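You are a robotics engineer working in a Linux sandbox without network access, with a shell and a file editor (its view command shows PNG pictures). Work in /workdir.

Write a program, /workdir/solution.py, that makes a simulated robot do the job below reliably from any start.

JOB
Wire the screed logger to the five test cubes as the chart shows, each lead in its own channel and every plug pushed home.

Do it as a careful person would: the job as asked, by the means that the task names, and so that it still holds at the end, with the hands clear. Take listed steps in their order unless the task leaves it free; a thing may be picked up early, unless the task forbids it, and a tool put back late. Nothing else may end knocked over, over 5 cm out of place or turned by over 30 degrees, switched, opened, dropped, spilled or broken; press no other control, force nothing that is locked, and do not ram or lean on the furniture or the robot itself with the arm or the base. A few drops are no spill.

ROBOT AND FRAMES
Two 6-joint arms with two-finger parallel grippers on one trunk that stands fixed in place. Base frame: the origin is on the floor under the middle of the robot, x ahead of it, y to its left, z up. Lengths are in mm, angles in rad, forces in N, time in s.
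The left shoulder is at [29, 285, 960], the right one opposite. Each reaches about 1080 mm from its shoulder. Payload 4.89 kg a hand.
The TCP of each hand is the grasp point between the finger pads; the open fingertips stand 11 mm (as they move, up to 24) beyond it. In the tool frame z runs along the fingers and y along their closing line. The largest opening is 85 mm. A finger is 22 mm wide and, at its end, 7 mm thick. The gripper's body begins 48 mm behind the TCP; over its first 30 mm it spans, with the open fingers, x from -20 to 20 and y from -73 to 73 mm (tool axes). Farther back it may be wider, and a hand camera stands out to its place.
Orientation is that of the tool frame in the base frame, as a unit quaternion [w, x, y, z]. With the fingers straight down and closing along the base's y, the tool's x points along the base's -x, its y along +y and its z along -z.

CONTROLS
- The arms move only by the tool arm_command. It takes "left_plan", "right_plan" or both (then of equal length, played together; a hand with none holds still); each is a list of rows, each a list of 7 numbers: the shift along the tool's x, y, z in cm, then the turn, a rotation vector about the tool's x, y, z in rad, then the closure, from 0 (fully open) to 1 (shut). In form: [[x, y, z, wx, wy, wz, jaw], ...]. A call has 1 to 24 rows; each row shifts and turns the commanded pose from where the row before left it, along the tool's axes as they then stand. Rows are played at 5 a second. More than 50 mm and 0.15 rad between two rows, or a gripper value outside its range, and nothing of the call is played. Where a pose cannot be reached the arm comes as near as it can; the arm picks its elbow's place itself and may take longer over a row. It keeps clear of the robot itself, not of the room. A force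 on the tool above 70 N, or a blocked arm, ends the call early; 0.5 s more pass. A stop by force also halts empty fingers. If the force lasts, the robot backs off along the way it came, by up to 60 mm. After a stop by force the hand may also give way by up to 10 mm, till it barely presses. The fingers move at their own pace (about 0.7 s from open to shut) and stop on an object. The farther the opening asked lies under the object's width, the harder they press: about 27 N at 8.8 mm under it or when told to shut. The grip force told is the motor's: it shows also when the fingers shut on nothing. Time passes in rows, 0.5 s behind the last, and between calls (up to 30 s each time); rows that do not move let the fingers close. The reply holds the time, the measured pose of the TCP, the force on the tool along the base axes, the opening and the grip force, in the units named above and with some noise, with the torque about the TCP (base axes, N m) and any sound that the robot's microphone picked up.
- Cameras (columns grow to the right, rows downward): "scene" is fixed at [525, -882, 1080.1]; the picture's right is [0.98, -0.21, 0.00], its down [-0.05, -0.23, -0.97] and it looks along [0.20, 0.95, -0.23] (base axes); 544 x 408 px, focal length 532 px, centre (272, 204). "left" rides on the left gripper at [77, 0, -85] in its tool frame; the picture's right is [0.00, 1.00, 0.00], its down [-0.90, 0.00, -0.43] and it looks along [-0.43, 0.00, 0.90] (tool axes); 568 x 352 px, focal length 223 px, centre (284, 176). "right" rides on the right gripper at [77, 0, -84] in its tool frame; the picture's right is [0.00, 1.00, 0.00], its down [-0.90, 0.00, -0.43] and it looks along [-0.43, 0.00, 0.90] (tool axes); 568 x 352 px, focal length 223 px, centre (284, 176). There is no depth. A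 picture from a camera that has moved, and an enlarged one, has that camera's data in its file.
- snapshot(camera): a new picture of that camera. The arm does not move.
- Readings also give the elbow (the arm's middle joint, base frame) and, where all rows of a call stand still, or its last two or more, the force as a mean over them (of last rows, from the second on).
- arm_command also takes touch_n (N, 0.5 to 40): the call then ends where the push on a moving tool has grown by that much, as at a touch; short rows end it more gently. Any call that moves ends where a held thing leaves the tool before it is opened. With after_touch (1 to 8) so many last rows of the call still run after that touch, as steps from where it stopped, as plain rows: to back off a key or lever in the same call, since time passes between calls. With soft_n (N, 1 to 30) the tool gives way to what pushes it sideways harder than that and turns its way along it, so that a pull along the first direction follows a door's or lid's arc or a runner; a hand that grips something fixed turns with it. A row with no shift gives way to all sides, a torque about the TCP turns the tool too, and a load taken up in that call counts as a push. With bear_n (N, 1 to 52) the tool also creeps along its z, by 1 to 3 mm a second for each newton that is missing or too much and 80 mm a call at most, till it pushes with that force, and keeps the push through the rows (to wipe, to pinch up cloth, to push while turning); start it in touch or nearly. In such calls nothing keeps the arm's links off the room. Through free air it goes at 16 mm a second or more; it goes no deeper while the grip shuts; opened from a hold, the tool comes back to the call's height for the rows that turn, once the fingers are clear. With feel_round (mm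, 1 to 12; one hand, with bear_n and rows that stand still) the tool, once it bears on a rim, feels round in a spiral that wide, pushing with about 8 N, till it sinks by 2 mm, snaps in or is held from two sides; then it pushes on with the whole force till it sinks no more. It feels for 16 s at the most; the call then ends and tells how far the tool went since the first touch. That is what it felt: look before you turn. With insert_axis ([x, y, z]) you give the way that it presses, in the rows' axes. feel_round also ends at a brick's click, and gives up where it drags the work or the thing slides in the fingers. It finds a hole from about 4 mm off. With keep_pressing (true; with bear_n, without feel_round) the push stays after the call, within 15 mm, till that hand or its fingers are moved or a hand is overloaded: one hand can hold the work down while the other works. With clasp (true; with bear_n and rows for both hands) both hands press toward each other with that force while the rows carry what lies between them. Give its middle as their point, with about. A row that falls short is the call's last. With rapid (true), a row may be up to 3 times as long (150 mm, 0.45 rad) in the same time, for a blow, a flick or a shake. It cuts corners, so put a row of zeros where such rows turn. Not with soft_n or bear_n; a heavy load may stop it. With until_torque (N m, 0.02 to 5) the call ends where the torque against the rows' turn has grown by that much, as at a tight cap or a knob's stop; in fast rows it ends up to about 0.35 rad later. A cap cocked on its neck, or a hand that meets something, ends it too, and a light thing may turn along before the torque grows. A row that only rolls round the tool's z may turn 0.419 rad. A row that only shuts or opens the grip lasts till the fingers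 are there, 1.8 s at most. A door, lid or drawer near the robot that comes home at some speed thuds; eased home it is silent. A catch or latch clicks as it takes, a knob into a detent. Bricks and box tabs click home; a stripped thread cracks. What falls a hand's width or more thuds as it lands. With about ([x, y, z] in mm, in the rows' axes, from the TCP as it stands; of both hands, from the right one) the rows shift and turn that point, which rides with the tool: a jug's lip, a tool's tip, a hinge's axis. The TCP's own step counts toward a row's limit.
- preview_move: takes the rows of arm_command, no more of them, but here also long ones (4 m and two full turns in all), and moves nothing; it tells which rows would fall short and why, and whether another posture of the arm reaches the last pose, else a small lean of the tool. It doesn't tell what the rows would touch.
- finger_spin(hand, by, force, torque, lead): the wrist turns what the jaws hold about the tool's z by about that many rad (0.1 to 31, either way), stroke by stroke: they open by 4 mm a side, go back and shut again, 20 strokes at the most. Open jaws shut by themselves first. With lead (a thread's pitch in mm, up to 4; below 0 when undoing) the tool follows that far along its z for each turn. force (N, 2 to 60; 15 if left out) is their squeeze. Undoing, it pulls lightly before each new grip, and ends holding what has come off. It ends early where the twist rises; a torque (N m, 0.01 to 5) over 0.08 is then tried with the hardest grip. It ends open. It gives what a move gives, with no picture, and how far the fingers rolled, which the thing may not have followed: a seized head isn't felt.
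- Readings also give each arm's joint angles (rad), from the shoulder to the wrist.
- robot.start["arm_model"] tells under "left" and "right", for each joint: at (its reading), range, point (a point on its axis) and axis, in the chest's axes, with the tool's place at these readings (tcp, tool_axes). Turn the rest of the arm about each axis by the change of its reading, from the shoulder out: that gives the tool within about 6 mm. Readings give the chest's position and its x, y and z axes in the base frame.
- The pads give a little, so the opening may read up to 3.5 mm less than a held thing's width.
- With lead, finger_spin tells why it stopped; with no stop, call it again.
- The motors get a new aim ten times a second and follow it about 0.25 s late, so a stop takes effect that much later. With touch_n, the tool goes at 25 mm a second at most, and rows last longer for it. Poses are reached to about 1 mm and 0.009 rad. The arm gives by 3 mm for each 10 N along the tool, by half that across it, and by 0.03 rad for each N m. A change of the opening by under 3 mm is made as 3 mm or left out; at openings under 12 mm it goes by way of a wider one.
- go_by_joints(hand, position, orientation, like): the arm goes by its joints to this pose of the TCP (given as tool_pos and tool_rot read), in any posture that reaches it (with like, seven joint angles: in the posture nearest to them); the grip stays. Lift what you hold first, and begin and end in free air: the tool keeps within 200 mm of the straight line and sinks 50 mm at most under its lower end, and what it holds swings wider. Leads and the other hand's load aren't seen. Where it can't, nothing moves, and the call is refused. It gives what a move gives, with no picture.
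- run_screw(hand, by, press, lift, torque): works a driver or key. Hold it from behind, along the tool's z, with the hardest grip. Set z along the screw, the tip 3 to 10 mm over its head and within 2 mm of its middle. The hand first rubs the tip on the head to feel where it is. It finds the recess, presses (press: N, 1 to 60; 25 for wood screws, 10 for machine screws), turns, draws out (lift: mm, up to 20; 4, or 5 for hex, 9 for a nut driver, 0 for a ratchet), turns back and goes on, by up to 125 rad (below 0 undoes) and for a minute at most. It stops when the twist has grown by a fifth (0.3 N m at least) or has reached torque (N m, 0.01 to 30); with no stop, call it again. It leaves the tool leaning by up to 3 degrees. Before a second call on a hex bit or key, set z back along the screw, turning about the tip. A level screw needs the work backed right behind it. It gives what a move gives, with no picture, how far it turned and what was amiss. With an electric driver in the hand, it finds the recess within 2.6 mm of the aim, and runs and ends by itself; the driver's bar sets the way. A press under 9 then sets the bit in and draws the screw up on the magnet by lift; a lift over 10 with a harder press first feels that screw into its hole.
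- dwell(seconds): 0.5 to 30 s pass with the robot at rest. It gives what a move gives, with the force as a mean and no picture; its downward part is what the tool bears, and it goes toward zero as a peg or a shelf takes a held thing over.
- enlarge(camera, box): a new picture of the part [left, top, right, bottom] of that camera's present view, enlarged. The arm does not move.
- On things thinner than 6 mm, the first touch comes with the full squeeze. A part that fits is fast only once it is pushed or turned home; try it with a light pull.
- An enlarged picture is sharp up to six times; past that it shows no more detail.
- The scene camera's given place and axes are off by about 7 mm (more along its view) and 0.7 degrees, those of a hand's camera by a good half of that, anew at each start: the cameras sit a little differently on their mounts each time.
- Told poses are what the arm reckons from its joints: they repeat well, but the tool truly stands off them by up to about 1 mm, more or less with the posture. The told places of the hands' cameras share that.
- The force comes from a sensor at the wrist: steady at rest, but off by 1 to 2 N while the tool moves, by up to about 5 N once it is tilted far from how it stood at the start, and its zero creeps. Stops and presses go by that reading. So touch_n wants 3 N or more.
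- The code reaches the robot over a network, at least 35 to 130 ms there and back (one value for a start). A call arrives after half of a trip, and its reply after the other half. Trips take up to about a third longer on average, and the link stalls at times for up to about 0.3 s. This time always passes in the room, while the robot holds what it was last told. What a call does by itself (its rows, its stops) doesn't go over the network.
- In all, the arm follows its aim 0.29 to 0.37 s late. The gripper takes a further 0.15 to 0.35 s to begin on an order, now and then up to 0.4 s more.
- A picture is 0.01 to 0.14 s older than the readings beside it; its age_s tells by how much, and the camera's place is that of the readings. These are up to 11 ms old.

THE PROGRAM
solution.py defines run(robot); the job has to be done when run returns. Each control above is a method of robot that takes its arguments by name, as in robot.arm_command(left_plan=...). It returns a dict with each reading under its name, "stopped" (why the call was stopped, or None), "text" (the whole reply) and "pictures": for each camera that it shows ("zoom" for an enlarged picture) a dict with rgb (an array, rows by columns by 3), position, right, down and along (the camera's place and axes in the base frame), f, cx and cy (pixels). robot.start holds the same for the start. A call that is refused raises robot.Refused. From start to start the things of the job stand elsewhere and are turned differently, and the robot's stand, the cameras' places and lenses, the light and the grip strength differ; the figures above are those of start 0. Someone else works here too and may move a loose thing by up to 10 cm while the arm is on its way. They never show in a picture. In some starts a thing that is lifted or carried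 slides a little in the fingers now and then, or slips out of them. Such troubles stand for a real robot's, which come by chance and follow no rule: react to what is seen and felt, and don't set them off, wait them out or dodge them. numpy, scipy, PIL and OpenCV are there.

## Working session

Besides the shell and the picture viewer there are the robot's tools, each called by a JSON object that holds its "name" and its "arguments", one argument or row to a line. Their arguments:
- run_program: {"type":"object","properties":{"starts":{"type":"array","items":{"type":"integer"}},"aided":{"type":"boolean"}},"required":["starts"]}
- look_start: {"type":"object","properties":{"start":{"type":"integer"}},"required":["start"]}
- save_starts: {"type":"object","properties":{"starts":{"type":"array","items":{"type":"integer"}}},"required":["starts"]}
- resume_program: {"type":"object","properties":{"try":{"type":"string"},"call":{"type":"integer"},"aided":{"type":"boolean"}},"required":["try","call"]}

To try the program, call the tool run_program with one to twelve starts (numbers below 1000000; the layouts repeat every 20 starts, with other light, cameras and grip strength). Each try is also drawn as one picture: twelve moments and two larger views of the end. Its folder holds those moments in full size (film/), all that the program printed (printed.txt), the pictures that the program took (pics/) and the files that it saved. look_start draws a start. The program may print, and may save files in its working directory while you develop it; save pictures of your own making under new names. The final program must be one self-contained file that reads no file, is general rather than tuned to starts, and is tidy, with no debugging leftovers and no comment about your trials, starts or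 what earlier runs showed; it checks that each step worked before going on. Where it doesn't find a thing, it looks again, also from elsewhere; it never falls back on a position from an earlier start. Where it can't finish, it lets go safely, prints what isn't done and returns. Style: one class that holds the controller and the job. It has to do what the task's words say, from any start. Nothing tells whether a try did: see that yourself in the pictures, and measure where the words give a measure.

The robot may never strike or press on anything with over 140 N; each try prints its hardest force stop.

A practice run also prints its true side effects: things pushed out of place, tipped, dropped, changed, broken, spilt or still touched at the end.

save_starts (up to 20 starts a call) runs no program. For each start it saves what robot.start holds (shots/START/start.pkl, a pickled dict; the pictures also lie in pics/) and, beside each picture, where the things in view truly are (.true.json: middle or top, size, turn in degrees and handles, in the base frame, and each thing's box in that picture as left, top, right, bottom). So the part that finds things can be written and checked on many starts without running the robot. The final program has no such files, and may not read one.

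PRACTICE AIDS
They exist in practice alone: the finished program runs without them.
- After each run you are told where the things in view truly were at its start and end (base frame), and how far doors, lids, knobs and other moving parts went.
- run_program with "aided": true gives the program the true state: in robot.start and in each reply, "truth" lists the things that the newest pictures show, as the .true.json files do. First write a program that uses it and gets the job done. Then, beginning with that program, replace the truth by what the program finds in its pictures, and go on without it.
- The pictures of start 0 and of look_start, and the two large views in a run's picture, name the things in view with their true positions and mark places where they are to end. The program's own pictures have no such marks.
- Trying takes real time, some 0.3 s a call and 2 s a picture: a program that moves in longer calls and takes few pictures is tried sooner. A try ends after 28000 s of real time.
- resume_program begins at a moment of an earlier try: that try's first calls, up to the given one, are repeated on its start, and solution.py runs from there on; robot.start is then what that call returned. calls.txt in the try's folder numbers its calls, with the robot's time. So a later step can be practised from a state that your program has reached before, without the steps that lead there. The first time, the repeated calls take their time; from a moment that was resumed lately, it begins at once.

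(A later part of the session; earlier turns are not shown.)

View /workdir/tmp/m.png

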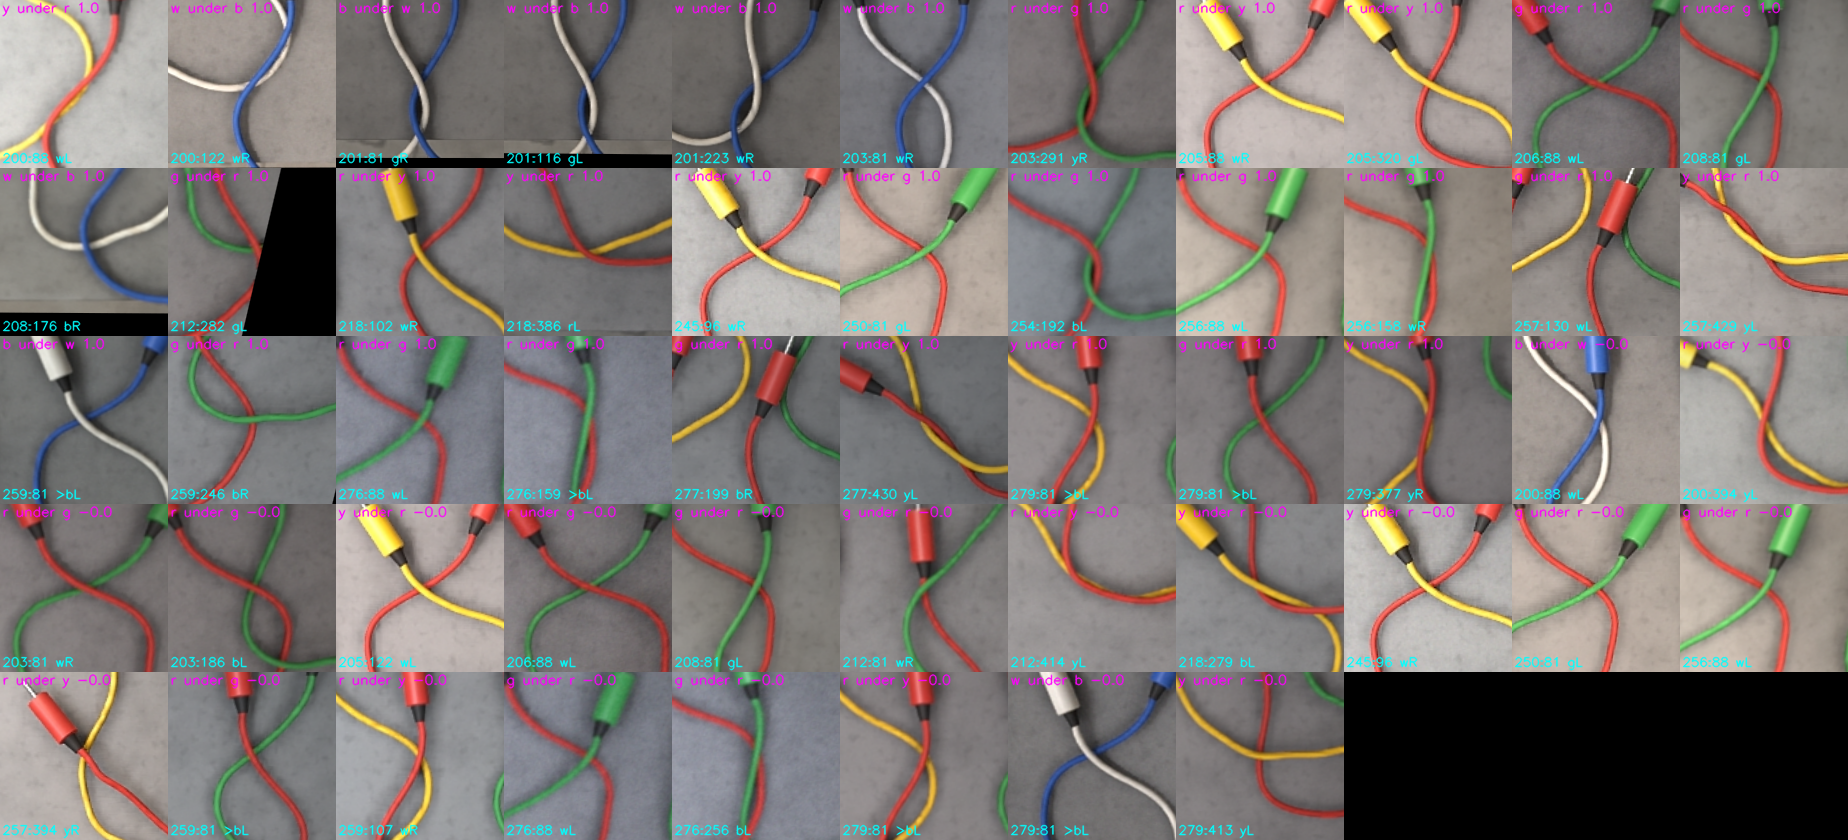

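```bash
cd /workdir; wc -l src/*.py; cat src/e_job.py
```

```text
  164 src/a_geo.py
  248 src/b_sock.py
  182 src/c_plug.py
  111 src/d_cord.py
  722 src/e_job.py
 1427 total
# ---------------------------------------------------------------- the job

class Wiring:
    """Moves the arms, looks through their cameras and wires the logger. A step that does not
    work raises RuntimeError, and the job then goes on from a new look at the bench."""

    def __init__(self, robot):
        self.robot = robot
        self.readings = robot.start
        self.openings = dict.fromkeys(SIDE, WIDEST)
        self.camera_errors = {hand: np.zeros(6) for hand in SIDE}
        self.cameras = {}
        for hand in SIDE:
            view, (place, axes) = self.view_of(hand, robot.start["pictures"][hand]), self.pose(hand)
            view.told_place, view.told_axes = (view.told_place - place) @ axes, axes.T @ view.told_axes
            self.cameras[hand] = view
        self.aims = {hand: self.pose(hand)[0] for hand in SIDE}
        self.held = None
        self.sounds = ""
        self.cubes, self.channels, self.sockets = [], [], []
        self.face = self.bench = self.pattern = None
        self.views, self.snags = [], []
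        self.blind_rounds = 0

    # ------------------------------------------------------------ moving

    def pose(self, hand):
        w, x, y, z = self.readings[f"{hand}_tool_rot"]
        return np.array(self.readings[f"{hand}_tool_pos"], float), Rotation.from_quat([x, y, z, w]).as_matrix()

    def rows(self, hand, poses, step, turn=0.12):
        """Rows that lead the tool along straight lines through the poses."""
        rows, place, axes = [], self.aims[hand], self.pose(hand)[1]
        for goal, goal_axes in poses:
            twist = Rotation.from_matrix(axes.T @ goal_axes).as_rotvec()
            count = int(max(np.linalg.norm(goal - place) / step, np.linalg.norm(twist) / turn)) + 1
            for done in range(count):
                shift = (goal - place) @ axes @ Rotation.from_rotvec(twist * done / count).as_matrix()
                rows.append([*(shift / count / 10).tolist(), *(twist / count).tolist(), self.closure(hand)])
            place, axes = goal, goal_axes
        return rows

    def closure(self, hand):
        return float(1 - self.openings[hand] / WIDEST)

    def play(self, hand, rows, **limits):
        """Play the rows; tells whether a touch ended them."""
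        for first in range(0, len(rows), 24):
            self.readings = self.robot.arm_command(**{f"{hand}_plan": rows[first:first + 24]}, **limits)
            self.sounds += " ".join(line for line in self.readings["text"].splitlines() if line.startswith("heard"))
            stop = self.readings["stopped"]
            if stop:
                self.aims[hand] = self.pose(hand)[0]
            if stop and limits and "as much as was asked" in stop:
                return True
            if stop:
                raise RuntimeError(f"the {hand} hand was stopped ({stop})")
        return False

    def move(self, hand, *poses, step=40, **limits):
        """Go through the poses and come to rest; tells whether a touch ended the move. The arm
        stops a little off its aim each time, so the aim is kept apart from the measured place."""
        if self.play(hand, self.rows(hand, poses, step) + [[0.0] * 6 + [self.closure(hand)]], **limits):
            return True
        miss = self.pose(hand)[0] - poses[-1][0]
        self.aims[hand] = poses[-1][0] + miss * (0.4 if np.linalg.norm(miss) < 2.5 else 1.0)
        return False

    def shift(self, hand, by, step, **limits):
        return self.move(hand, (self.aims[hand] + by, self.pose(hand)[1]), step=step, **limits)

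    def travel(self, hand, place, axes):
        """Go to a pose by a way that leads over everything on the bench."""
        (start, start_axes), poses = self.pose(hand), []
        floor = self.bench + TRAVEL_HEIGHT
        if start[2] < floor:
            poses.append((start + start_axes[:, 2] * (floor - start[2]) / start_axes[2, 2], start_axes))
        if place[2] < floor:
            poses.append((place + axes[:, 2] * (floor - place[2]) / axes[2, 2], axes))
        self.move(hand, *poses, (place, axes))

    def park(self, hand):
        place = np.array([560.0, 420.0 * SIDE[hand], 1020.0])
        if np.linalg.norm(self.pose(hand)[0] - place) > 30:
            self.travel(hand, place, hand_axes(0.0, 0.2))

    def take_turn(self, hand):
        """Make room for a hand by parking the other one."""
        for other in SIDE.keys() - {hand}:
            self.park(other)
        return hand

    def set_opening(self, hand, opening):
        self.openings[hand] = opening
        self.play(hand, [[0.0] * 6 + [self.closure(hand)]] * 2)
        return self.readings[f"{hand}_opening"]

    def reaches(self, hand, *poses):
        rows = self.rows(hand, poses, np.inf, np.inf)
        return "would fall short" not in self.robot.preview_move(**{f"{hand}_plan": rows})["text"]

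    # ------------------------------------------------------------ looking

    def view_of(self, hand, picture):
        axes = np.stack([picture[key] for key in ("right", "down", "along")], axis=1)
        view = SimpleNamespace(hand=hand, rgb=np.asarray(picture["rgb"], np.float32), f=picture["f"],
                               centre=np.array([picture["cx"], picture["cy"]]) - 0.5, shades=None, smooth=None,
                               told_place=np.array(picture["position"], float),
                               told_axes=Rotation.from_matrix(axes).as_matrix())
        mount(view, self.camera_errors[hand])
        return view

    def look(self, hand, points=None, margin=0.0):
        """A new picture; with points, one that is enlarged to them and a margin in mm."""
        if points is None:
            return self.view_of(hand, self.robot.snapshot(camera=hand)["pictures"][hand])
        camera, (place, axes) = SimpleNamespace(**vars(self.cameras[hand])), self.pose(hand)
        camera.told_place, camera.told_axes = place + axes @ camera.told_place, axes @ camera.told_axes
        mount(camera, self.camera_errors[hand])
        points = np.reshape(points, (-1, 3))
        pixels, size = project(camera, points), np.array(camera.rgb.shape[1::-1])
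        extent = np.ptp(pixels, axis=0) + 2 * margin / pixel_size(camera, points.mean(axis=0))
        half = size * np.clip(np.max(extent / size), 1 / 6, 1) / 2
        middle = np.clip((pixels.min(axis=0) + pixels.max(axis=0)) / 2, half, size - half)
        box = np.round(np.r_[middle - half, middle + half]).astype(int).tolist()
        return self.view_of(hand, self.robot.enlarge(camera=hand, box=box)["pictures"]["zoom"])

    def aim_camera(self, hand, place, axes):
        """Bring the camera to a place, with the tool's axes as given and the fingers out of the way."""
        self.travel(self.take_turn(hand), place - axes @ CAMERA_PLACE, axes)
        self.set_opening(hand, WIDEST)

    @staticmethod
    def hand_near(place):
        return "left" if place[1] > 0 else "right"

    # ------------------------------------------------------------ getting to know the bench

    def find_sockets(self):
        """Rough places of the cubes' sockets and then the channels, each from left to right."""
        for ahead, aside, height in ((620, 230, 1020), (560, 180, 1060), (660, 300, 1040), (520, 260, 980)):
            views = []
            for hand, side in SIDE.items():
                self.move(hand, (np.array([ahead, side * aside, height], float), hand_axes(0.0, 0.52)))
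                views.append(self.look(hand))
            collars = pair_collars(*views)
            if len(collars) != 5:
                continue
            matches = [match_socket(view, np.median(collars, axis=0), 0.0, "channels", (300, 15), 1.0)
                       for view in views]
            if min(score for _, score in matches) > 0.5:
                middle = cross_rays([(view, point) for view, (point, _) in zip(views, matches)])
                return np.r_[collars, middle + np.outer(np.arange(2, -3, -1), [0, CHANNEL_PITCH, 0])], views
        raise RuntimeError("the sockets were not found")

    def calibrate(self):
        """Look at the sockets from many sides, to learn their places and how the cameras sit."""
        points, views = self.find_sockets()
        self.bench = np.median(points[:, 2]) - SOCKET_HEIGHT
        middle = points[7]
        for hand, side in SIDE.items():
            self.take_turn(hand)
            aside = np.clip(side * middle[1] + 90, 40, 200)
            for back, out, up, yaw, tilt, roll in CALIBRATION_VIEWS:
                place = np.array([middle[0] - back, side * (aside + out), middle[2] + up])
                self.travel(hand, place, hand_axes(side * yaw, tilt, roll))
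                self.set_opening(hand, WIDEST)
                views.append(self.look(hand))
        for search in (14, 4):
            sights = []
            for view, (index, point) in itertools.product(views, enumerate(points)):
                found, score = match_socket(view, point, 0.0, "collar" if index < 5 else "disc", search)
                if score > 0.8:
                    sights.append((view, index, project(view, found)))
            self.camera_errors, points, misfit = adjust_cameras(sights, points)
            for view in views:
                mount(view, self.camera_errors[view.hand])
        if misfit > 1.5 or len(sights) < 40:
            raise RuntimeError("the views of the sockets do not agree")
        self.face, self.bench = np.median(points[:, 0]), np.median(points[:, 2]) - SOCKET_HEIGHT
        sockets = [SimpleNamespace(kind="cube" if index < 5 else "channel", place=point, yaw=0.0, colour=None,
                                   label=None, partner=None, plug=None, state="empty", gap=0.0, gap_limit=FAR_GAP,
                                   doubted=False, shifts=0, setbacks=0) for index, point in enumerate(points)]
        self.cubes, self.channels, self.pattern = sockets[:5], sockets[5:], None

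    def inspect_cube(self, cube):
        """Measure a cube's place and turn. Its label, once read, tells it from its neighbours."""
        hand = self.hand_near(cube.place)
        for offset, margin in (([-170, 0, 170], 48), ([-190, 30, 170], 70), ([-240, -30, 240], 150)):
            self.aim_camera(hand, cube.place + offset, hand_axes(0.0, 0.38))
            for place, yaw, label in cubes_near(self.look(hand, cube.place, margin), cube.place, margin - 40):
                if cube.label is None or label[0] @ cube.label[0] > 0.6:
                    cube.place, cube.yaw, cube.label = place, yaw, label
                    return
        raise RuntimeError("a cube was not found")

    def inspect_logger(self, middle):
        """Learn the logger's lettering, or measure by it where the logger has got to."""
        hand = self.hand_near(middle.place)
        for offset, margin in (([-170, 0, 190], 70), ([-240, 30, 260], 150)):
            self.aim_camera(hand, middle.place + offset, hand_axes(0.0, 0.38))
            view = self.look(hand, middle.place + 20 * UP, margin)
            if self.pattern is None:
                self.pattern = lettering(view, middle.place, middle.yaw)
                return
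            place, yaw, score = find_lettering(view, self.pattern, middle.place)
            if score > 0.6:
                for index, channel in enumerate(self.channels):
                    channel.place, channel.yaw = place + (2 - index) * CHANNEL_PITCH * frame(yaw)[:, 1], yaw
                return
        raise RuntimeError("the logger was not found")

    def settle(self, socket):
        """See where a socket's cube, or the logger, stands and slide it back against the batten if
        it is off it, so that it stays put under the push of a plug."""
        socket.doubted = False
        if socket.kind == "cube":
            middle, inspect, askew = socket, self.inspect_cube, 0.035
        else:
            middle, inspect, askew = self.channels[2], self.inspect_logger, 0.015
        inspect(middle)
        hand, axes = self.hand_near(middle.place), hand_axes(0.0, 0.45)
        for _ in range(5):
            if abs(middle.yaw) < askew and middle.place[0] > self.face - 2:
                return
            start = middle.place - axes @ [-FINGER_HALF_WIDTH, 0, FINGER_REACH] - [16, 0, 2]
            self.openings[self.take_turn(hand)] = 31.0
            self.travel(hand, start + 40 * UP, axes)
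            if self.move(hand, (start, axes), touch_n=5):
                raise RuntimeError(f"something is in the way before a {socket.kind}")
            self.shift(hand, [self.face + 20 - middle.place[0], 0, 0], 2, touch_n=16)
            self.shift(hand, [-12, 0, 0], 10)
            inspect(middle)

    def learn_chart(self):
        """Read the chart and give each socket the colour of its lead."""
        logger = self.channels[2].place
        hand = self.hand_near(logger)
        for offset, tilt in (([-130, 0, 420], 0.62), ([-170, 90, 360], 0.75), ([-170, -90, 360], 0.75),
                             ([-260, 0, 480], 0.7)):
            self.aim_camera(hand, logger + offset, hand_axes(0.0, tilt))
            view = self.look(hand)
            bars = chart_bars(view)
            if bars is None:
                continue
            ends = np.array(list(bars.values()))
            pixels = np.concatenate([ends[:, 0], ends[:, 0] + 2.15 * (ends[:, 1] - ends[:, 0])])
            chart = read_chart(self.look(hand, view.place + 400 * ray(view, pixels), 60))
            order = chart and match_words([name for _, name in chart], [cube.label for cube in self.cubes])
            if order:
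                for channel, (colour, _), index in zip(self.channels, chart, order):
                    cube = self.cubes[index]
                    channel.colour, channel.partner, cube.colour, cube.partner = colour, cube, colour, channel
                self.sockets = self.cubes + self.channels
                return
        raise RuntimeError("the chart could not be read")

    # ------------------------------------------------------------ taking stock

    def look_over_bench(self, attempt):
        """Views from above of the strip of bench before the sockets; each attempt has its own."""
        sides = [socket.place[1] for socket in self.sockets]
        low, high = min(sides) - 140, max(sides) + 140
        self.views = []
        for hand, side in SIDE.items():
            middle = (low + high) / 2 + side * (high - low) / 4
            wider = 60 * min(attempt, 2)
            strip = lattice([self.face - 245 - wider, self.face], middle + np.array([-215 - wider, 215 + wider]),
                            [self.bench])
            camera = np.array([self.face - 125, middle + (0, 45, -45)[attempt % 3], self.bench + 335 + wider])
            self.aim_camera(hand, camera, hand_axes(0.0, -0.12))
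            self.views.append(self.look(hand, strip))
            self.park(hand)

    def view_over(self, place):
        return min(self.views, key=lambda view: abs(view.place[1] - place[1]))
< truncated lines 284-424 >
...  self.aim_camera(hand, plug.pose[:3] - 200 * axes[:, 2], axes)
        above = self.look(hand, plug.pose[:3], 54)
        found = find_plugs(above, self.bench, plug.colour, lambda place: np.linalg.norm(place - plug.pose[:3]) < 25)
        if not found:
            raise RuntimeError(f"the {plug.colour} plug is not where it was seen")
        pose = min(found, key=lambda other: np.linalg.norm(other.pose - plug.pose) / 50 - other.score).pose
        plug.pose, _ = fit_plug([above], plug.colour, pose, pose, [20, 20, 2, 0.5, 0.05, 0.03])
        grip = self.grip_for(plug, above)
        self.openings[hand] = BARREL_GRIP.opening
        self.travel(hand, *grip_pose(plug.pose, tilt, 70))
        behind = self.look(hand, plug.pose[:3], 30)
        fits = []
        for rise in (0, 3, 6, 10):
            place = at_height(above, project(above, plug.pose[:3]), self.bench + PLUG_RADIUS + rise)
            fits.append(fit_plug([above, behind], plug.colour, np.r_[place, plug.pose[3:]], plug.pose,
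                                 [20, 20, 5, 0.5, 0.1, 0.03]))
        pose, met = max(fits, key=lambda fit: fit[1])
        if met > 0.45:
            plug.pose = pose
        elif not self.snags_at(plug.pose):
            raise RuntimeError(f"the {plug.colour} plug cannot be made out")
        return grip

    def take_hold(self, hand, pose, tilt, grip):
        """Lower the fingers on both sides of a plug, down to the bench, and shut them on it."""
        place, axes = grip_pose(pose, tilt, 0, grip)
        down = axes[:, 2]
        if grip.opening != self.openings[hand]:
            self.set_opening(hand, grip.opening + 10)
            self.openings[hand] = grip.opening
        if self.move(hand, (place - 45 * down, axes), (place - 18 * down, axes), step=10, touch_n=5):
            raise RuntimeError("the fingers met something on the way down")
        self.move(hand, (place - 16 * down, axes))
        for force in (3.5, 8):
            touched = self.move(hand, (place + 2.5 * down, axes), step=1.5, touch_n=force)
            if (place - self.pose(hand)[0]) @ down < 4.8:
                break
        else:
            self.set_opening(hand, grip.opening + 16)
            self.shift(hand, -45 * down, 15)
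            raise RuntimeError("the fingers came down on something, and have spread to push it aside")
        if touched:
            self.shift(hand, -0.8 * down, 1)
        least, most = (grip.width - 1.2, grip.width + 1.2) if grip.firm else (NOTHING_HELD, grip.width + 2.5)
        if not least < self.set_opening(hand, 0.0) < most:
            raise RuntimeError("the fingers did not close on the plug alone")
        place, axes = self.pose(hand)
        self.held = SimpleNamespace(hand=hand, offset=(pose[:3] - place) @ axes * [1, 0, 1],
                                    axis=unit(frame(*pose[3:5])[:, 0] @ axes * [1, 0, 1]))

    def pick_up(self, hand, pose, tilt, grip):
        """Grip a plug, raise it a little and back its pin out from under any cord."""
        self.take_hold(hand, pose, tilt, grip)
        start = self.held_pose()
        raised = start[:3] + 6 * UP
        self.move(hand, self.holding(raised, start[3]), step=6, touch_n=12)
        if grip.station < 0:
            self.tow(self.holding(raised - 28 * frame(start[3])[:, 0], start[3]))

    def drag_out(self, socket, grip):
        """Draw a socket's plug some way along by its cord, if that promises more than the grip on the
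        plug and there is bench enough behind it. Tells whether that was done."""
        plug = socket.plug
        stretch = best_stretch(self.view_over(plug.pose), self.bench, plug)
        if stretch.cost + 0.15 * socket.shifts > grip.cost or plug.pose[0] < self.face - 170:
            return False
        socket.shifts += 1
        way = unit(unit((stretch.pose - plug.pose)[:3] * [1, 1, 0]) - frame(stretch.pose[3])[:, 0])
        pose = level(stretch.pose, wrap(2 * stretch.pose[3]) / 2)
        hand, tilt = self.choose_hand(pose, pose)
        self.openings[hand] = stretch.opening
        self.travel(hand, *grip_pose(pose, tilt, 50, stretch))
        self.take_hold(hand, pose, tilt, stretch)
        self.tow(*(self.holding(pose[:3] + 6 * UP + length * way, pose[3]) for length in (0, 55)))
        self.lay_down()
        return True

    def held_pose(self):
        place, axes = self.pose(self.held.hand)
        return np.r_[place + axes @ self.held.offset, heading(axes @ self.held.axis), 1.0]

    def holding(self, place, yaw):
        """The tool's pose that has the held plug level at a place."""
        axes = frame(yaw) @ frame(*self.held_pose()[3:5]).T @ self.pose(self.held.hand)[1]
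        return place - axes @ self.held.offset, axes

    def tow(self, *poses):
        """Move the held plug through tool poses, and give way if its cord pulls back."""
        hand = self.held.hand
        if self.move(hand, *poses, step=10, touch_n=TUG):
            self.shift(hand, 15 * unit(np.add(self.readings[f"{hand}_ft_force"], 1e-3)) * [1, 1, 0], 5, touch_n=TUG)
            raise RuntimeError("the lead is caught")

    def carry(self, goal, yaw):
        """Take the held plug to a place. The longer the way, the higher its cord is lifted over the others."""
        start = self.held_pose()
        height = self.bench + CARRY_HEIGHT + min(0.15 * abs(goal[1] - start[1]), 35)
        first, last = (np.r_[min(place[0], self.face - PIN_END - 12), place[1], height] for place in (start, goal))
        self.tow(self.holding(first, start[3]), self.holding(last, yaw), self.holding(goal, yaw))

    def let_go(self, hand):
        self.held = None
        self.set_opening(hand, max(self.openings[hand], BARREL_GRIP.opening + 2))
        self.shift(hand, -45 * self.pose(hand)[1][:, 2], 15)

    def lay_down(self):
        """Put the held plug on the bench, clear of the sockets."""
        hand, pose = self.held.hand, self.held_pose()
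        if self.readings[f"{hand}_opening"] > NOTHING_HELD:
            if pose[0] > self.face - 65:
                self.shift(hand, [self.face - 75 - pose[0], 0, 0], 5, touch_n=TUG)
            self.shift(hand, (self.bench + PLUG_RADIUS - 3 - pose[2]) * UP, 3, touch_n=3.5)
        self.let_go(hand)

    # ------------------------------------------------------------ putting a plug in

    def sight_held(self, colour, other):
        """Look how the plug sits in the fingers; the view also takes in another point."""
        hand, prior = self.held.hand, self.held_pose()
        if abs(self.readings[f"{hand}_opening"] - 2 * PLUG_RADIUS) > 2:
            raise RuntimeError("the plug has left the fingers")
        ahead = frame(*prior[3:5])[:, 0]
        view = self.look(hand, [prior[:3] + BOOT[0][0] * ahead, other], 6)
        spread = [4, 2, 2, 0.02, 0.08, 0.02]
        pose, met = fit_plug([view], colour, prior, prior, spread, gripped=True)
        if met < 0.75:
            starts = [prior + np.r_[slide * ahead, 0, pitch, 0]
                      for slide, pitch in lattice(span(-12, 12, 4), span(-0.4, 0.4, 0.2))]
            fits = [fit_plug([view], colour, start, start, spread, gripped=True) for start in starts]
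            pose, met = max([(pose, met + 0.03)] + fits, key=lambda fit: fit[1])
        if met < 0.45:
            raise RuntimeError("the plug cannot be made out in the fingers")
        place, axes = self.pose(hand)
        self.held.offset, self.held.axis = (pose[:3] - place) @ axes, frame(*pose[3:5])[:, 0] @ axes
        return view

    def find_hole(self, socket):
        """Rest the pin on the face under the socket, where a picture shows the way from one to
        the other free of any error in depth. Gives the plug's place with the pin at the hole."""
        hand, ahead = self.held.hand, frame(socket.yaw)[:, 0]
        under = socket.place - PIN_END * ahead - FEEL_DROP * UP
        self.move(hand, self.holding(under - 7 * ahead, socket.yaw), step=4, touch_n=4)
        if not self.move(hand, self.holding(under + 8 * ahead, socket.yaw), step=0.8, touch_n=3):
            raise RuntimeError("the pin did not meet the face")
        view = self.sight_held(socket.colour, socket.place + 4 * UP)
        pose = self.held_pose()
        tip = plug_points(pose, [PIN_END, 0, 0])
        guess = socket.place + ahead * ((tip - socket.place) @ ahead)
        hole, score = match_socket(view, guess, socket.yaw, "rim", 6, 0.1)
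        if score < 0.4:
            raise RuntimeError("the socket cannot be made out")
        return pose[:3] + hole - tip + RIM_HEIGHT * UP

    def enter(self, socket):
        """Bring the held plug's pin into its socket; gives the way that is left to go."""
        hand, ahead = self.held.hand, frame(socket.yaw)[:, 0]
        self.carry(socket.place - (PIN_END + 14) * ahead - FEEL_DROP * UP, socket.yaw)
        self.sight_held(socket.colour, socket.place)
        for _ in range(3):
            mouth = self.find_hole(socket)
            self.shift(hand, -3 * ahead, 3)
            axes = self.pose(hand)[1]
            place = mouth - axes @ self.held.offset
            self.move(hand, (place - 2 * ahead, axes), step=4)
            self.move(hand, (place + 5.5 * ahead, axes), step=0.8, touch_n=10)
            if (self.pose(hand)[0] - place) @ ahead > 2.5:
                return PIN_END - BARREL_END - (self.aims[hand] - place) @ ahead
            self.shift(hand, -5 * ahead, 3)
        raise RuntimeError("the pin did not go in")

    def press(self, hand, ahead, way):
        """Push the held plug on until it bears on the face, the harder if it is not heard to snap in."""
        for length in (way + 1.5, 2.5, 2.5, 2.5):
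            self.shift(hand, length * ahead, 1.5, touch_n=HARDEST_PUSH)
            push = -np.dot(self.readings[f"{hand}_ft_force"], ahead)
            if push > (FIRM_PUSH if "snap" in self.sounds else HARDEST_PUSH):
                break
        self.shift(hand, -PUSH_GIVE * push * ahead, 3)

    def push_home(self, socket, way):
        """Push the held plug home and let go. One that does not snap in, and does not hold against a
        light pull, is drawn out again."""
        hand, ahead = self.held.hand, frame(socket.yaw)[:, 0]
        self.sounds = ""
        self.press(hand, ahead, way)
        socket.doubted = "snap" not in self.sounds
        if socket.doubted:
            if not self.shift(hand, -24 * ahead, 1.2, touch_n=3.5):
                socket.state = "empty"
                raise RuntimeError(f"the {socket.colour} plug did not snap in")
            self.press(hand, ahead, 0.0)
        socket.state, socket.gap_limit = "home", FAR_GAP
        self.let_go(hand)

    def move_plug(self, socket, spot):
        """Plug a socket's plug in. With a spot, or where no firm grip can be had, lay it there or
        somewhere else in the open."""
        plug, grip = socket.plug, None
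        try:
            hand, tilt = self.choose_hand(plug.pose, self.seat(socket, -8) if spot is None else spot)
            grip = self.measure_plug(hand, plug, tilt)
            if self.drag_out(socket, grip):
                return
            self.pick_up(hand, plug.pose, tilt, grip)
        except RuntimeError:
            self.snags.append(grip.centre if grip else plug.pose[:3])
            raise
        if spot is None and grip.firm:
            socket.doubted = True
            self.push_home(socket, self.enter(socket))
            return
        if spot is None:
            self.snags.append(plug.pose[:3])
            spot, _ = self.best_spot(socket)
        socket.shifts += 1
        self.carry(spot[:3] + 12 * UP, spot[3])
        self.lay_down()

    def push_again(self, socket):
        """Take hold of a plug that stands proud and push it home."""
        pose = self.seat(socket, socket.gap)
        hand, tilt = self.choose_hand(pose, self.seat(socket, -8))
        self.openings[hand], socket.doubted = BARREL_GRIP.opening, True
        self.travel(hand, *grip_pose(pose, tilt, 50))
        self.take_hold(hand, pose, tilt, BARREL_GRIP)
        self.push_home(socket, socket.gap)

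    # ------------------------------------------------------------ the whole job

    def get_clear(self):
        """Let go safely of whatever is held and park both hands."""
        if self.held:
            self.lay_down()
        for hand in SIDE:
            if self.openings[hand] < BARREL_GRIP.opening:
                self.let_go(hand)
            if self.bench is not None:
                self.park(hand)
        return True

    def prepare(self):
        self.calibrate()
        for socket in self.cubes + self.channels[:1]:
            self.settle(socket)
        self.learn_chart()

    def work(self):
        """Take stock and make one move; tells whether the job is done. A plug that stands only a
        little proud waits till the last, as its cord may be tugged again."""
        if not self.sockets:
            self.prepare()
        for socket in self.sockets:
            if socket.doubted:
                self.settle(socket)
        self.look_over_bench(self.blind_rounds)
        self.check_sockets()
        if all(socket.state == "home" for socket in self.sockets):
            return True
        self.find_loose_plugs()
        loose = any(socket.plug for socket in self.sockets)
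        proud = [socket for socket in self.sockets
                 if socket.state == "proud" and (not loose or socket.gap > 4 and socket.setbacks < 6)]
        if not proud and not loose:
            self.blind_rounds += 1
            raise RuntimeError("no loose plug was found")
        self.blind_rounds = 0
        socket, spot = (min(proud, key=lambda socket: socket.setbacks), None) if proud else self.next_move()
        try:
            if proud:
                self.push_again(socket)
            else:
                self.move_plug(socket, spot)
        except RuntimeError:
            socket.setbacks += 1
            raise
        return False

    def attempt(self, step, *arguments):
        """Carry out a step and give its result, or None after a setback."""
        try:
            return step(*arguments)
        except (RuntimeError, self.robot.Refused) as setback:
            self.report(f"Setback: {setback}.")
            return None

    @staticmethod
    def report(text):
        print(text)

    def run(self):
        for _ in range(MOST_ROUNDS):
            done = self.attempt(self.work)
            for _ in range(3):
                if self.attempt(self.get_clear) is not None:
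                    break
            if done or self.blind_rounds > 5:
                break
        if not self.sockets:
            self.report("Not done: no lead is plugged in, as the sockets or the chart could not be made out.")
        for socket in self.sockets:
            if socket.state != "home":
                self.report(f"Not done: the {socket.colour} lead is not home in its {socket.kind}.")


def run(robot):
    Wiring(robot).run()
```

```bash
cd /workdir; cat src/d_cord.py; cat dev/wrap.py; cat dev/build.sh
```

```text
# ---------------------------------------------------------------- room for the fingers

def off_axis(points, pose, first, last):
    """How far points lie, seen from above, from a length of a plug's axis."""
    ahead, left, _ = np.moveaxis((points - pose[:3]) @ frame(pose[3]), -1, 0)
    return np.hypot(ahead - np.clip(ahead, first, last), left)


def obstacles(view, bench, face, plug, others, seats, along, across):
    """A map, in a plug's own axes, of what lies around it or on it: cords count 1, firmer things more."""
    points = plug_points(level(plug.pose, plug.pose[3]), lattice(along, across, [0.0]))
    points = points.reshape(len(along), len(across), 3)
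    maps, pixels = shades(view, bench), project(view, points)
    aside = np.abs(across) - 2.5 * pixel_size(view, plug.pose[:3])
    body = aside < np.interp(along, [-26, -25, -17, -16, 16, 17, 31, 32], [-9, 3, 4.5, 7.3, 7.3, 3, 3, -9])[:, None]
    own_cord = aside < np.interp(along, [-60, -25, -24], [9, 3, -9])[:, None]
    shown = {colour: pick(maps[colour], pixels) for colour in COLOURS}
    shown["white"] *= ~body
    shown[plug.colour] *= ~(body | own_cord)
    things = np.clip(3 * np.max(list(shown.values()), axis=0) - 1.2, 0, 1)
    barrels = cv2.morphologyEx(things, cv2.MORPH_OPEN, cv2.getStructuringElement(cv2.MORPH_ELLIPSE, (19, 19)))
    weights = things * (1 + 2 * body) + 3 * barrels + 10 * (points[..., 0] > face - 3)
    for other in others:
        weights = np.maximum(weights, 2 * (off_axis(points, other.pose, BOOT[0][0], PIN_END - 2) < 3))
    raised = points - (SOCKET_HEIGHT - PLUG_RADIUS) * np.tan(GRIP_TILTS[0]) * frame(plug.pose[3])[:, 0]
    for seat in seats:
        weights = weights + 6 * np.clip((16 - off_axis(raised, seat, -20, BARREL_END)) / 8, 0, 1)
    return blur(weights.astype(np.float32), 1.5)


def best_grip(view, bench, face, plug, others, seats, snags):
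    """The grip on a plug that leaves the fingers most room, and has not failed before. A grip on a
    thin part needs more room, as it would pinch another cord as well."""
    along, across = span(-50, 45, 0.5), span(-24, 24, 0.5)
    weights, grips = obstacles(view, bench, face, plug, others, seats, along, across), []
    gaps = np.array([1.3, 2.3, 3.5])
    for station, radius, handicap in GRIP_STATIONS:
        profile = weights[np.abs(along - station) < FINGER_HALF_WIDTH + 1].mean(axis=0)
        outward = np.array([across, -across])[:, None]
        swept = (outward >= 0) & (outward < radius + gaps[:, None] + FINGER_THICKNESS + 0.5)
        crowds = swept @ profile / 16 + 0.01 * (gaps.max() - gaps)
        left, right = gaps[crowds.argmin(axis=1)]
        centre = plug_points(plug.pose, [station, 0, 0])
        cost = handicap + crowds.min(axis=1).sum() * (4 if radius < PLUG_RADIUS else 1)
        cost += 0.3 * sum(np.linalg.norm(centre - snag) < 6 for snag in snags)
        grips.append(SimpleNamespace(station=station, aside=(left - right) / 2, width=2 * radius, centre=centre,
                                     opening=max(2 * radius + left + right, 12.0), firm=handicap < 0.1, cost=cost))
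    return min(grips, key=lambda grip: grip.cost)


def shown_at(view, bench, shade, points):
    return pick(shades(view, bench)[shade], project(view, points))


def follow_cord(view, bench, plug):
    """Poses along a plug's cord, 2 mm apart from its boot on, that point toward the plug."""
    place, yaw = np.r_[plug_points(plug.pose, [BOOT[0][0], 0, 0])[:2], bench + CORD_RADIUS + 1], plug.pose[3]
    turns, poses = span(-0.3, 0.3, 0.04), []
    for _ in range(80):
        trails = place - frame(yaw + turns)[:, None, :, 0] * span(3, 12, 3)[:, None]
        scores = shown_at(view, bench, plug.colour, trails) + 0.4 * shown_at(view, bench, "not " + plug.colour, trails)
        yaw += turns[np.argmax(scores.mean(axis=1) - 0.5 * turns ** 2)]
        place = place - 2 * frame(yaw)[:, 0]
        poses.append(level(place, wrap(yaw)))
    return np.array(poses)


def lies_under(view, bench, plug, other):
    """How surely a plug's cord passes under another plug, or under the first part of that one's cord."""
    cord = plug.cord[:65, :3]
    body = plug_points(other.pose, lattice(span(BOOT[0][0], BARREL_END, 2), [0.0], [0.0]))
    gaps = np.linalg.norm(cord[:, None, :2] - np.r_[body[:, :2], other.cord[:45, :2]], axis=-1).min(axis=1)
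    on_top = shown_at(view, bench, other.colour, cord) - shown_at(view, bench, plug.colour, cord)
    return float(np.clip(3 * np.max(on_top * (gaps < 6)), 0, 1))


def best_stretch(view, bench, plug):
    """A grip, with a pose of its own, on the stretch of a plug's cord that lies most in the open."""
    grips = []
    for index, pose in enumerate(plug.cord[7:]):
        room = plug_points(pose, lattice(span(-16, 16, 2), span(-16, 16, 2), [0.0])).reshape(17, 17, 3)
        own, others = (shown_at(view, bench, shade, room) for shade in (plug.colour, "not " + plug.colour))
        crowd = others.mean() + np.delete(own, np.s_[5:12], axis=1).mean()
        cost = 0.4 + 8 * crowd + 3 * max(0.5 - own[3:14, 7:10].max(axis=1).min(), 0) + index / 500
        grips.append(SimpleNamespace(station=0.0, aside=0.0, width=2 * CORD_RADIUS, opening=15.0, firm=False,
                                     pose=level(np.r_[pose[:2], bench + PLUG_RADIUS], pose[3]), cost=cost))
    return min(grips, key=lambda grip: grip.cost)


def clutter(view, bench, pose, colour):
    """The share of the bench around a pose that the leads of other colours take up."""
    points = plug_points(pose, lattice(span(-25, 25, 2), span(-20, 20, 2), [-2.0]))
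    return float(shown_at(view, bench, "not " + colour, points).mean())


def cord_shape(one, other):
    """About where a slack cord lies between two plugs that point ahead."""
    gap = other[1] - one[1]
    reach, splay = max(200 - 0.4 * abs(gap), 60), np.clip(1.5 * (205 - abs(gap)), 0, 135) * np.sign(gap)
    ends = np.array([one[:2], other[:2]])
    first, last = ends + [BOOT[0][0], 0]
    t = np.linspace(0, 1, 60)[:, None]
    curve = ((1 - t) ** 3 * first + 3 * (1 - t) ** 2 * t * (first - [reach, splay])
             + 3 * (1 - t) * t ** 2 * (last - [reach, -splay]) + t ** 3 * last)
    return np.r_[curve, ends]


def cover(cord, pose, reach=31.0):
    """How likely a cord of that shape is to lie in the way of a grip on a plug, from 0 to 1."""
    barrel = plug_points(pose, [[-10, 0, 0], [0, 0, 0], [10, 0, 0]])[:, None, :2]
    return float(np.clip((reach - np.linalg.norm(barrel - cord, axis=-1).min()) / 18, 0, 1))


# ================================================================ development only
import pickle, time, traceback
np.set_printoptions(precision=1, suppress=True, linewidth=200)
_fit_plug, _match_socket = fit_plug, match_socket
LAST = {}


def fit_plug(views, *a, **k):
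    r = _fit_plug(views, *a, **k)
    LAST.setdefault('fits', []).append((views, r))
    return r


def match_socket(view, guess, yaw, kind, *a, **k):
    r = _match_socket(view, guess, yaw, kind, *a, **k)
    LAST[kind] = (view, r)
    return r


class Dev(Wiring):
    n = 0
    verbose = VERBOSE

    def __init__(self, robot):
        self.lines = open('log.txt', 'w'); self.truth = None; self.calls = 0; self.events = []
        for h in SIDE:
            if h not in robot.start.get('pictures', {}):
                robot.start.setdefault('pictures', {})[h] = robot.snapshot(camera=h)['pictures'][h]
        super().__init__(robot)

    def log(self, *a, show=False):
        t = f"[{self.calls} t{self.readings['t']:.0f}] " + ' '.join(f'{x:.2f}' if isinstance(x, float) else str(x) for x in a)
        self.lines.write(t + '\n'); self.lines.flush()
        if show or self.verbose: print(t)

    def save(self, name, view, poses=(), points=(), file=None):
        im = np.clip(view.rgb, 0, 255).astype(np.uint8).copy()
        for pose in poses:
            pts = plug_outline(view, pose)[0][::3]
            for u in project(view, plug_points(pose, np.r_[pts, [[PIN_END, 0, 0]]])):
                cv2.circle(im, (int(u[0] * 8), int(u[1] * 8)), 6, (255, 0, 255), -1, cv2.LINE_AA, 3)
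        for p in points:
            u = project(view, p); cv2.circle(im, (int(u[0] * 8), int(u[1] * 8)), 14, (0, 255, 255), -1, cv2.LINE_AA, 3)
        self.n += 1
        cv2.imwrite(file or f'd{self.calls:04d}_{self.n % 10}{name}.jpg', im[::-1, ::-1, ::-1])

    def view_of(self, hand, picture):
        v = super().view_of(hand, picture); self.lastview = v; return v

    def look(self, hand, *a, **k):
        v = super().look(hand, *a, **k); self.calls += 1
        self.lines.write(f'   look {self.calls} {hand} {self.camera_errors[hand].round(4).tolist()}\n')
        return v

    def reaches(self, *a):
        self.calls += 1; return super().reaches(*a)

    def play(self, hand, rows, **k):
        self.calls += (len(rows) + 23) // 24
        try:
            return super().play(hand, rows, **k)
        finally:
            r = self.readings
            extra = [l for l in r['text'].splitlines() if not l.startswith(('left', 'right', 'chest', 't:', 'stopped', 'truth'))]
            self.lines.write(f"   {self.calls} t{r['t']} {hand} n={len(rows)} {k} pos {r[hand+'_tool_pos']} F {r[hand+'_ft_force']} op {r[hand+'_opening']} {(r['stopped'] or '')[:60]} {' | '.join(extra)[:300]}\n")

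    def true_plug(self, colour, near):
        T = [t for t in self.readings.get('truth') or [] if t['name'] == colour + ' plug']
        if not T: return None
        t = min(T, key=lambda t: np.linalg.norm(np.array(t['centre']) - near[:3]))
        a = np.radians(t['yaw'] + 90)
        return np.r_[np.array(t['centre']) - 2 * frame(a)[:, 0], np.degrees(wrap(a)), t.get('tilt', 90)]

    def calibrate(self):
        super().calibrate()
        self.log('cal face', self.face, 'bench', self.bench, 'y0', self.channels[2].place[1])

    def inspect_cube(self, cube):
        try: super().inspect_cube(cube)
        except RuntimeError: self.save('cube', self.lastview); raise
        self.log('cube', cube.place, 'yaw', float(np.degrees(cube.yaw)), 'dx', float(cube.place[0] - self.face))

    def learn_chart(self):
        try: super().learn_chart()
        finally: self.save('chart', self.lastview)
        got = ''.join(s.colour[0] for s in self.cubes + self.channels)
        self.log('chart', got, show=got != 'rygwbrybgw')

    def check_socket(self, socket, views, limit):
        LAST['fits'] = []
        r = super().check_socket(socket, views, limit)
        v, (pose, met) = max(LAST['fits'], key=lambda f: f[1][1])
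        like = plug_likeness(v[0], self.bench, socket.colour, pose[None])[0]
        self.lines.write(f'      socket {socket.colour} {r} met {met:.2f} like {like:.2f} gap {socket.place[0]-15-pose[0]:.1f}\n')
        if socket.state != r or v[0].f > 600: self.log('SOCKET', 'near' if v[0].f > 600 else 'far', socket.colour, socket.state, '->', r, met, float(like), float(socket.place[0]-15-pose[0])); self.save('sock', v[0], [pose]); self.events.append('sock' + r[0])
        return r

    def look_over_bench(self, attempt):
        super().look_over_bench(attempt); self.top_call = self.calls
        for side, v in zip('LR', self.views): cv2.imwrite(f'd{self.top_call:04d}_{side}top.jpg', np.clip(v.rgb, 0, 255).astype(np.uint8)[::-1, ::-1, ::-1])

    def find_loose_plugs(self):
        super().find_loose_plugs()
        P = [s.plug for s in self.sockets if s.plug]
        for side, v in zip('LR', self.views): self.save('', v, [p.pose for p in P], file=f'd{self.top_call:04d}_{side}top.jpg')
        self.log('state', ''.join(s.state[0] for s in self.sockets), ' '.join(f'{p.colour[0]}{p.score:.2f}/{self.grip_for(p, self.view_over(p.pose)).cost:.2f}/{np.degrees(p.pose[3]):.0f}' for p in P))
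        if len(P) != sum(s.state == 'empty' for s in self.sockets): self.log('MISSING plugs', len(P)); self.events.append('missing')

    def choose_hand(self, start, goal, *a):
        r = super().choose_hand(start, goal, *a); self.log('hand', *r, start[:3], float(np.degrees(start[3])), '->', goal[:3]); return r

    def measure_plug(self, hand, plug, tilt):
        LAST['fits'] = []; g = None
        try:
            g = super().measure_plug(hand, plug, tilt); return g
        finally:
            if LAST['fits']:
                views, (pose, met) = max(LAST['fits'][1:] or LAST['fits'], key=lambda f: f[1][1])
                pts = [] if g is None else plug_points(pose, [[g.station + a, g.aside + s * (g.opening / 2 + b), 0] for a in (-11, 0, 11) for s in (1, -1) for b in (0, 7)])
                for v in views: self.save('near', v, [pose], pts)
                self.log('plug', plug.colour, pose[:3], np.degrees(pose[3:5]), float(pose[5]), 'met', met, 'clutter', float(g.cost) if g else -1.0, 'grip', g and (g.station, round(float(g.aside), 1), round(float(g.opening), 1)), 'true', self.true_plug(plug.colour, pose))
                if g and not g.firm: self.events.append(f'@{g.station}')
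            else: self.save('near', self.lastview)

    def take_hold(self, hand, pose, tilt, grip):
        try: return super().take_hold(hand, pose, tilt, grip)
        finally:
            place, axes = grip_pose(pose, tilt, 0, grip)
            self.log('grip miss(tool)', (self.pose(hand)[0] - place) @ axes, 'op', self.readings[hand + '_opening'], 'force', self.readings[hand + '_grip_force'])

    def drag_out(self, socket, grip):
        g = best_stretch(self.view_over(socket.plug.pose), self.bench, socket.plug); n = socket.shifts
        try: return super().drag_out(socket, grip)
        finally:
            if socket.shifts > n: self.log('DRAG', g.pose[:2], float(np.degrees(g.pose[3])), float(g.cost)); self.events.append('DRAG')

    def inspect_logger(self, m):
        try: super().inspect_logger(m)
        finally: self.save('logger', self.lastview, points=[c.place for c in self.channels])
        self.log('logger', m.place, 'yaw', float(np.degrees(m.yaw)), 'dx', float(m.place[0] - self.face))

    def best_spot(self, s, cord=None):
        r = super().best_spot(s, cord); self.log('spot', self.name(s), r[0][:2], float(r[1])); return r

    def sight_held(self, colour, other):
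        LAST['fits'] = []; before = self.held.offset.copy(), self.held.axis.copy()
        try: return super().sight_held(colour, other)
        finally:
            if LAST['fits']:
                views, (pose, met) = max(LAST['fits'], key=lambda f: f[1][1])
                self.save('held', views[0], [pose])
                self.log('held', self.held.offset, 'd', self.held.offset - before[0], 'ang', np.degrees(pose[3:5]), float(pose[5]), 'met', met, len(LAST['fits']), 'true-est', None if self.true_plug(colour, pose) is None else self.true_plug(colour, pose) - np.r_[pose[:3], 0, 0])

    def find_hole(self, socket):
        LAST.pop('rim', None)
        try:
            r = super().find_hole(socket); self.log('hole by', r - self.held_pose()[:3], 'vs survey', LAST['rim'][1][0] - socket.place, 'score', LAST['rim'][1][1]); return r
        finally:
            if 'rim' in LAST: self.save('rim', LAST['rim'][0], points=[LAST['rim'][1][0]])

    def push_home(self, socket, way):
        super().push_home(socket, way); self.log('inserted', socket.colour, self.sounds or 'NO SNAP')
        if 'snap' not in self.sounds: self.events.append('NOSNAP-FAST')

    def name(self, s):
        return s.colour[0] + ('L' if s.place[1] > s.partner.place[1] else 'R')

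    def act(self, text):
        self.events.append(text); self.log('ACT', text)

    def move_plug(self, s, spot):
        self.act(('' if spot is None else '>') + self.name(s)); super().move_plug(s, spot)

    def push_again(self, s):
        self.act(f'again{self.name(s)}'); super().push_again(s)

    def report(self, text):
        self.log('SETBACK', text)
        self.events.append('!' + ' '.join(text.split()[-3:])[:22] + '!')


def restore(job):
    S = STATE
    job.camera_errors = {h: np.array(e) for h, e in S['errors'].items()}; job.face, job.bench = S['face'], S['bench']
    names = {c[0]: c for c in COLOURS}
    places = S['cubes'] + [[S['face'], S['y0'] + (2 - i) * 38, S['bench'] + 35] for i in range(5)]
    socks = [SimpleNamespace(kind='cube' if i < 5 else 'channel', place=np.array(p), yaw=0.0, colour=names[c], label=None, partner=None, plug=None,
             state={'h': 'home', 'e': 'empty', 'p': 'proud'}[s], gap=0.0, gap_limit=FAR_GAP, doubted=False, shifts=0, setbacks=0) for i, (p, c, s) in enumerate(zip(places, 'rygwbrybgw', S['state']))]
    for s in socks: s.partner = [o for o in socks if o.colour == s.colour and o is not s][0]
    job.sockets, job.cubes, job.channels = socks, socks[:5], socks[5:]
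    job.log('cal face', job.face, 'bench', job.bench, 'y0', S['y0'])
    for c in job.cubes: job.log('cube', c.place)
    job.get_clear(); job.settle(job.channels[0]); job.get_clear()
    if S.get('yank') == 99:
        for cube in job.cubes:
            hand = job.hand_near(cube.place)
            for offset, margin in (([-170, 0, 170], 48), ([-190, 30, 170], 70), ([-240, -30, 240], 150)):
                job.aim_camera(hand, cube.place + offset, hand_axes(0.0, 0.38)); job.look(hand, cube.place, margin); job.log('PLUGGED', cube.colour, cube.place, margin)
        job.get_clear(); job.run = lambda: None
    elif S.get('yank') == 51:
        for s in (job.sockets[1], job.sockets[8]): s.state, s.gap_limit = 'proud', -np.inf
    elif S.get('yank') == 50:
        job.look_over_bench(0); job.check_sockets()
        for s in (job.sockets[3], job.sockets[7]):
            pose = job.seat(s); hand, tilt = job.choose_hand(pose, pose)
            job.openings[hand] = 21.0; job.travel(hand, *grip_pose(pose, tilt, 50)); job.take_hold(hand, pose, tilt, BARREL_GRIP)
            job.shift(hand, [0, 0, 2], 2); job.shift(hand, [-4, 0, 0], 1); job.let_go(hand); job.get_clear()
    elif S.get('yank', 0) < 0:
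        hand = job.hand_near(job.channels[0].place); job.take_turn(hand); job.set_opening(hand, 12.0)
        p = job.channels[0].place + [25, 0, 130]; job.travel(hand, p, hand_axes(0.0, 0.2))
        job.shift(hand, [0, 0, -100], 3, touch_n=16); job.shift(hand, [0, 0, -4], 2); job.shift(hand, [S['yank'], 0, 0], 2); job.shift(hand, [0, 0, 60], 10); job.set_opening(hand, 85.0); job.get_clear()
    elif S.get('yank'):
        s = job.sockets[S['yank']]; pose = job.seat(s); hand, tilt = job.choose_hand(pose, pose)
        job.openings[hand] = 21.0; job.travel(hand, *grip_pose(pose, tilt, 50)); job.take_hold(hand, pose, tilt, BARREL_GRIP)
        job.shift(hand, [0, 0, 2], 2); job.shift(hand, [-24, 9, 0], 2); job.let_go(hand); job.get_clear()


def run(robot):
    job = Dev(robot); t = time.time()
    if STATE: restore(job)
    job.run()
    job.log('END', ''.join(s.state[0] for s in job.sockets), ' '.join(job.events)[:700], show=True)
#!/bin/bash
# build.sh [final|quiet|verbose] [RUN CALL [yank]]
cd /workdir
python - "$@" <<'P'
import sys,glob,re,json
parts=[open(f).read().strip('\n') for f in sorted(glob.glob('src/[a-z]_*.py'))]
s='\n\n\n'.join(parts)+'\n'; state=None
if len(sys.argv)>2:
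    log=open(f'runs/{sys.argv[2]}/log.txt').read(); n=int(sys.argv[3])
    nums=lambda t:[float(x) for x in re.findall(r'-?\d+\.?\d*',t)]
    m=list(re.finditer(r'cal face (\S+) bench (\S+) y0 (\S+)',log))[-1]
    last=[]
    for k,c in re.findall(r'\[(\d+) t\d+\] cube (\[.*?\])',log[m.end():]):
        if int(k)<=n: p=nums(c); last=sorted([l for l in last if abs(l[1]-p[1])>30]+[p],key=lambda q:-q[1])
    state=dict(face=float(m[1]),bench=float(m[2]),y0=float(m[3]),cubes=last,
      errors={h:json.loads(re.findall(rf'look \d+ {h} (\[.*\])',log)[-1]) for h in('left','right')},
      state=[st for c,st in re.findall(r'\[(\d+) t\d+\] state (\w+)',log) if int(c)<=n][-1],yank=int(sys.argv[4]) if len(sys.argv)>4 else 0)
    print(state)
if sys.argv[1]!='final': s+=f"\nVERBOSE = {sys.argv[1]=='verbose'}\nSTATE = {state!r}\n"+open('dev/wrap.py').read()
compile(s,'solution.py','exec'); open('solution.py','w').write(s); print(len(s.splitlines()),'lines')
P
```

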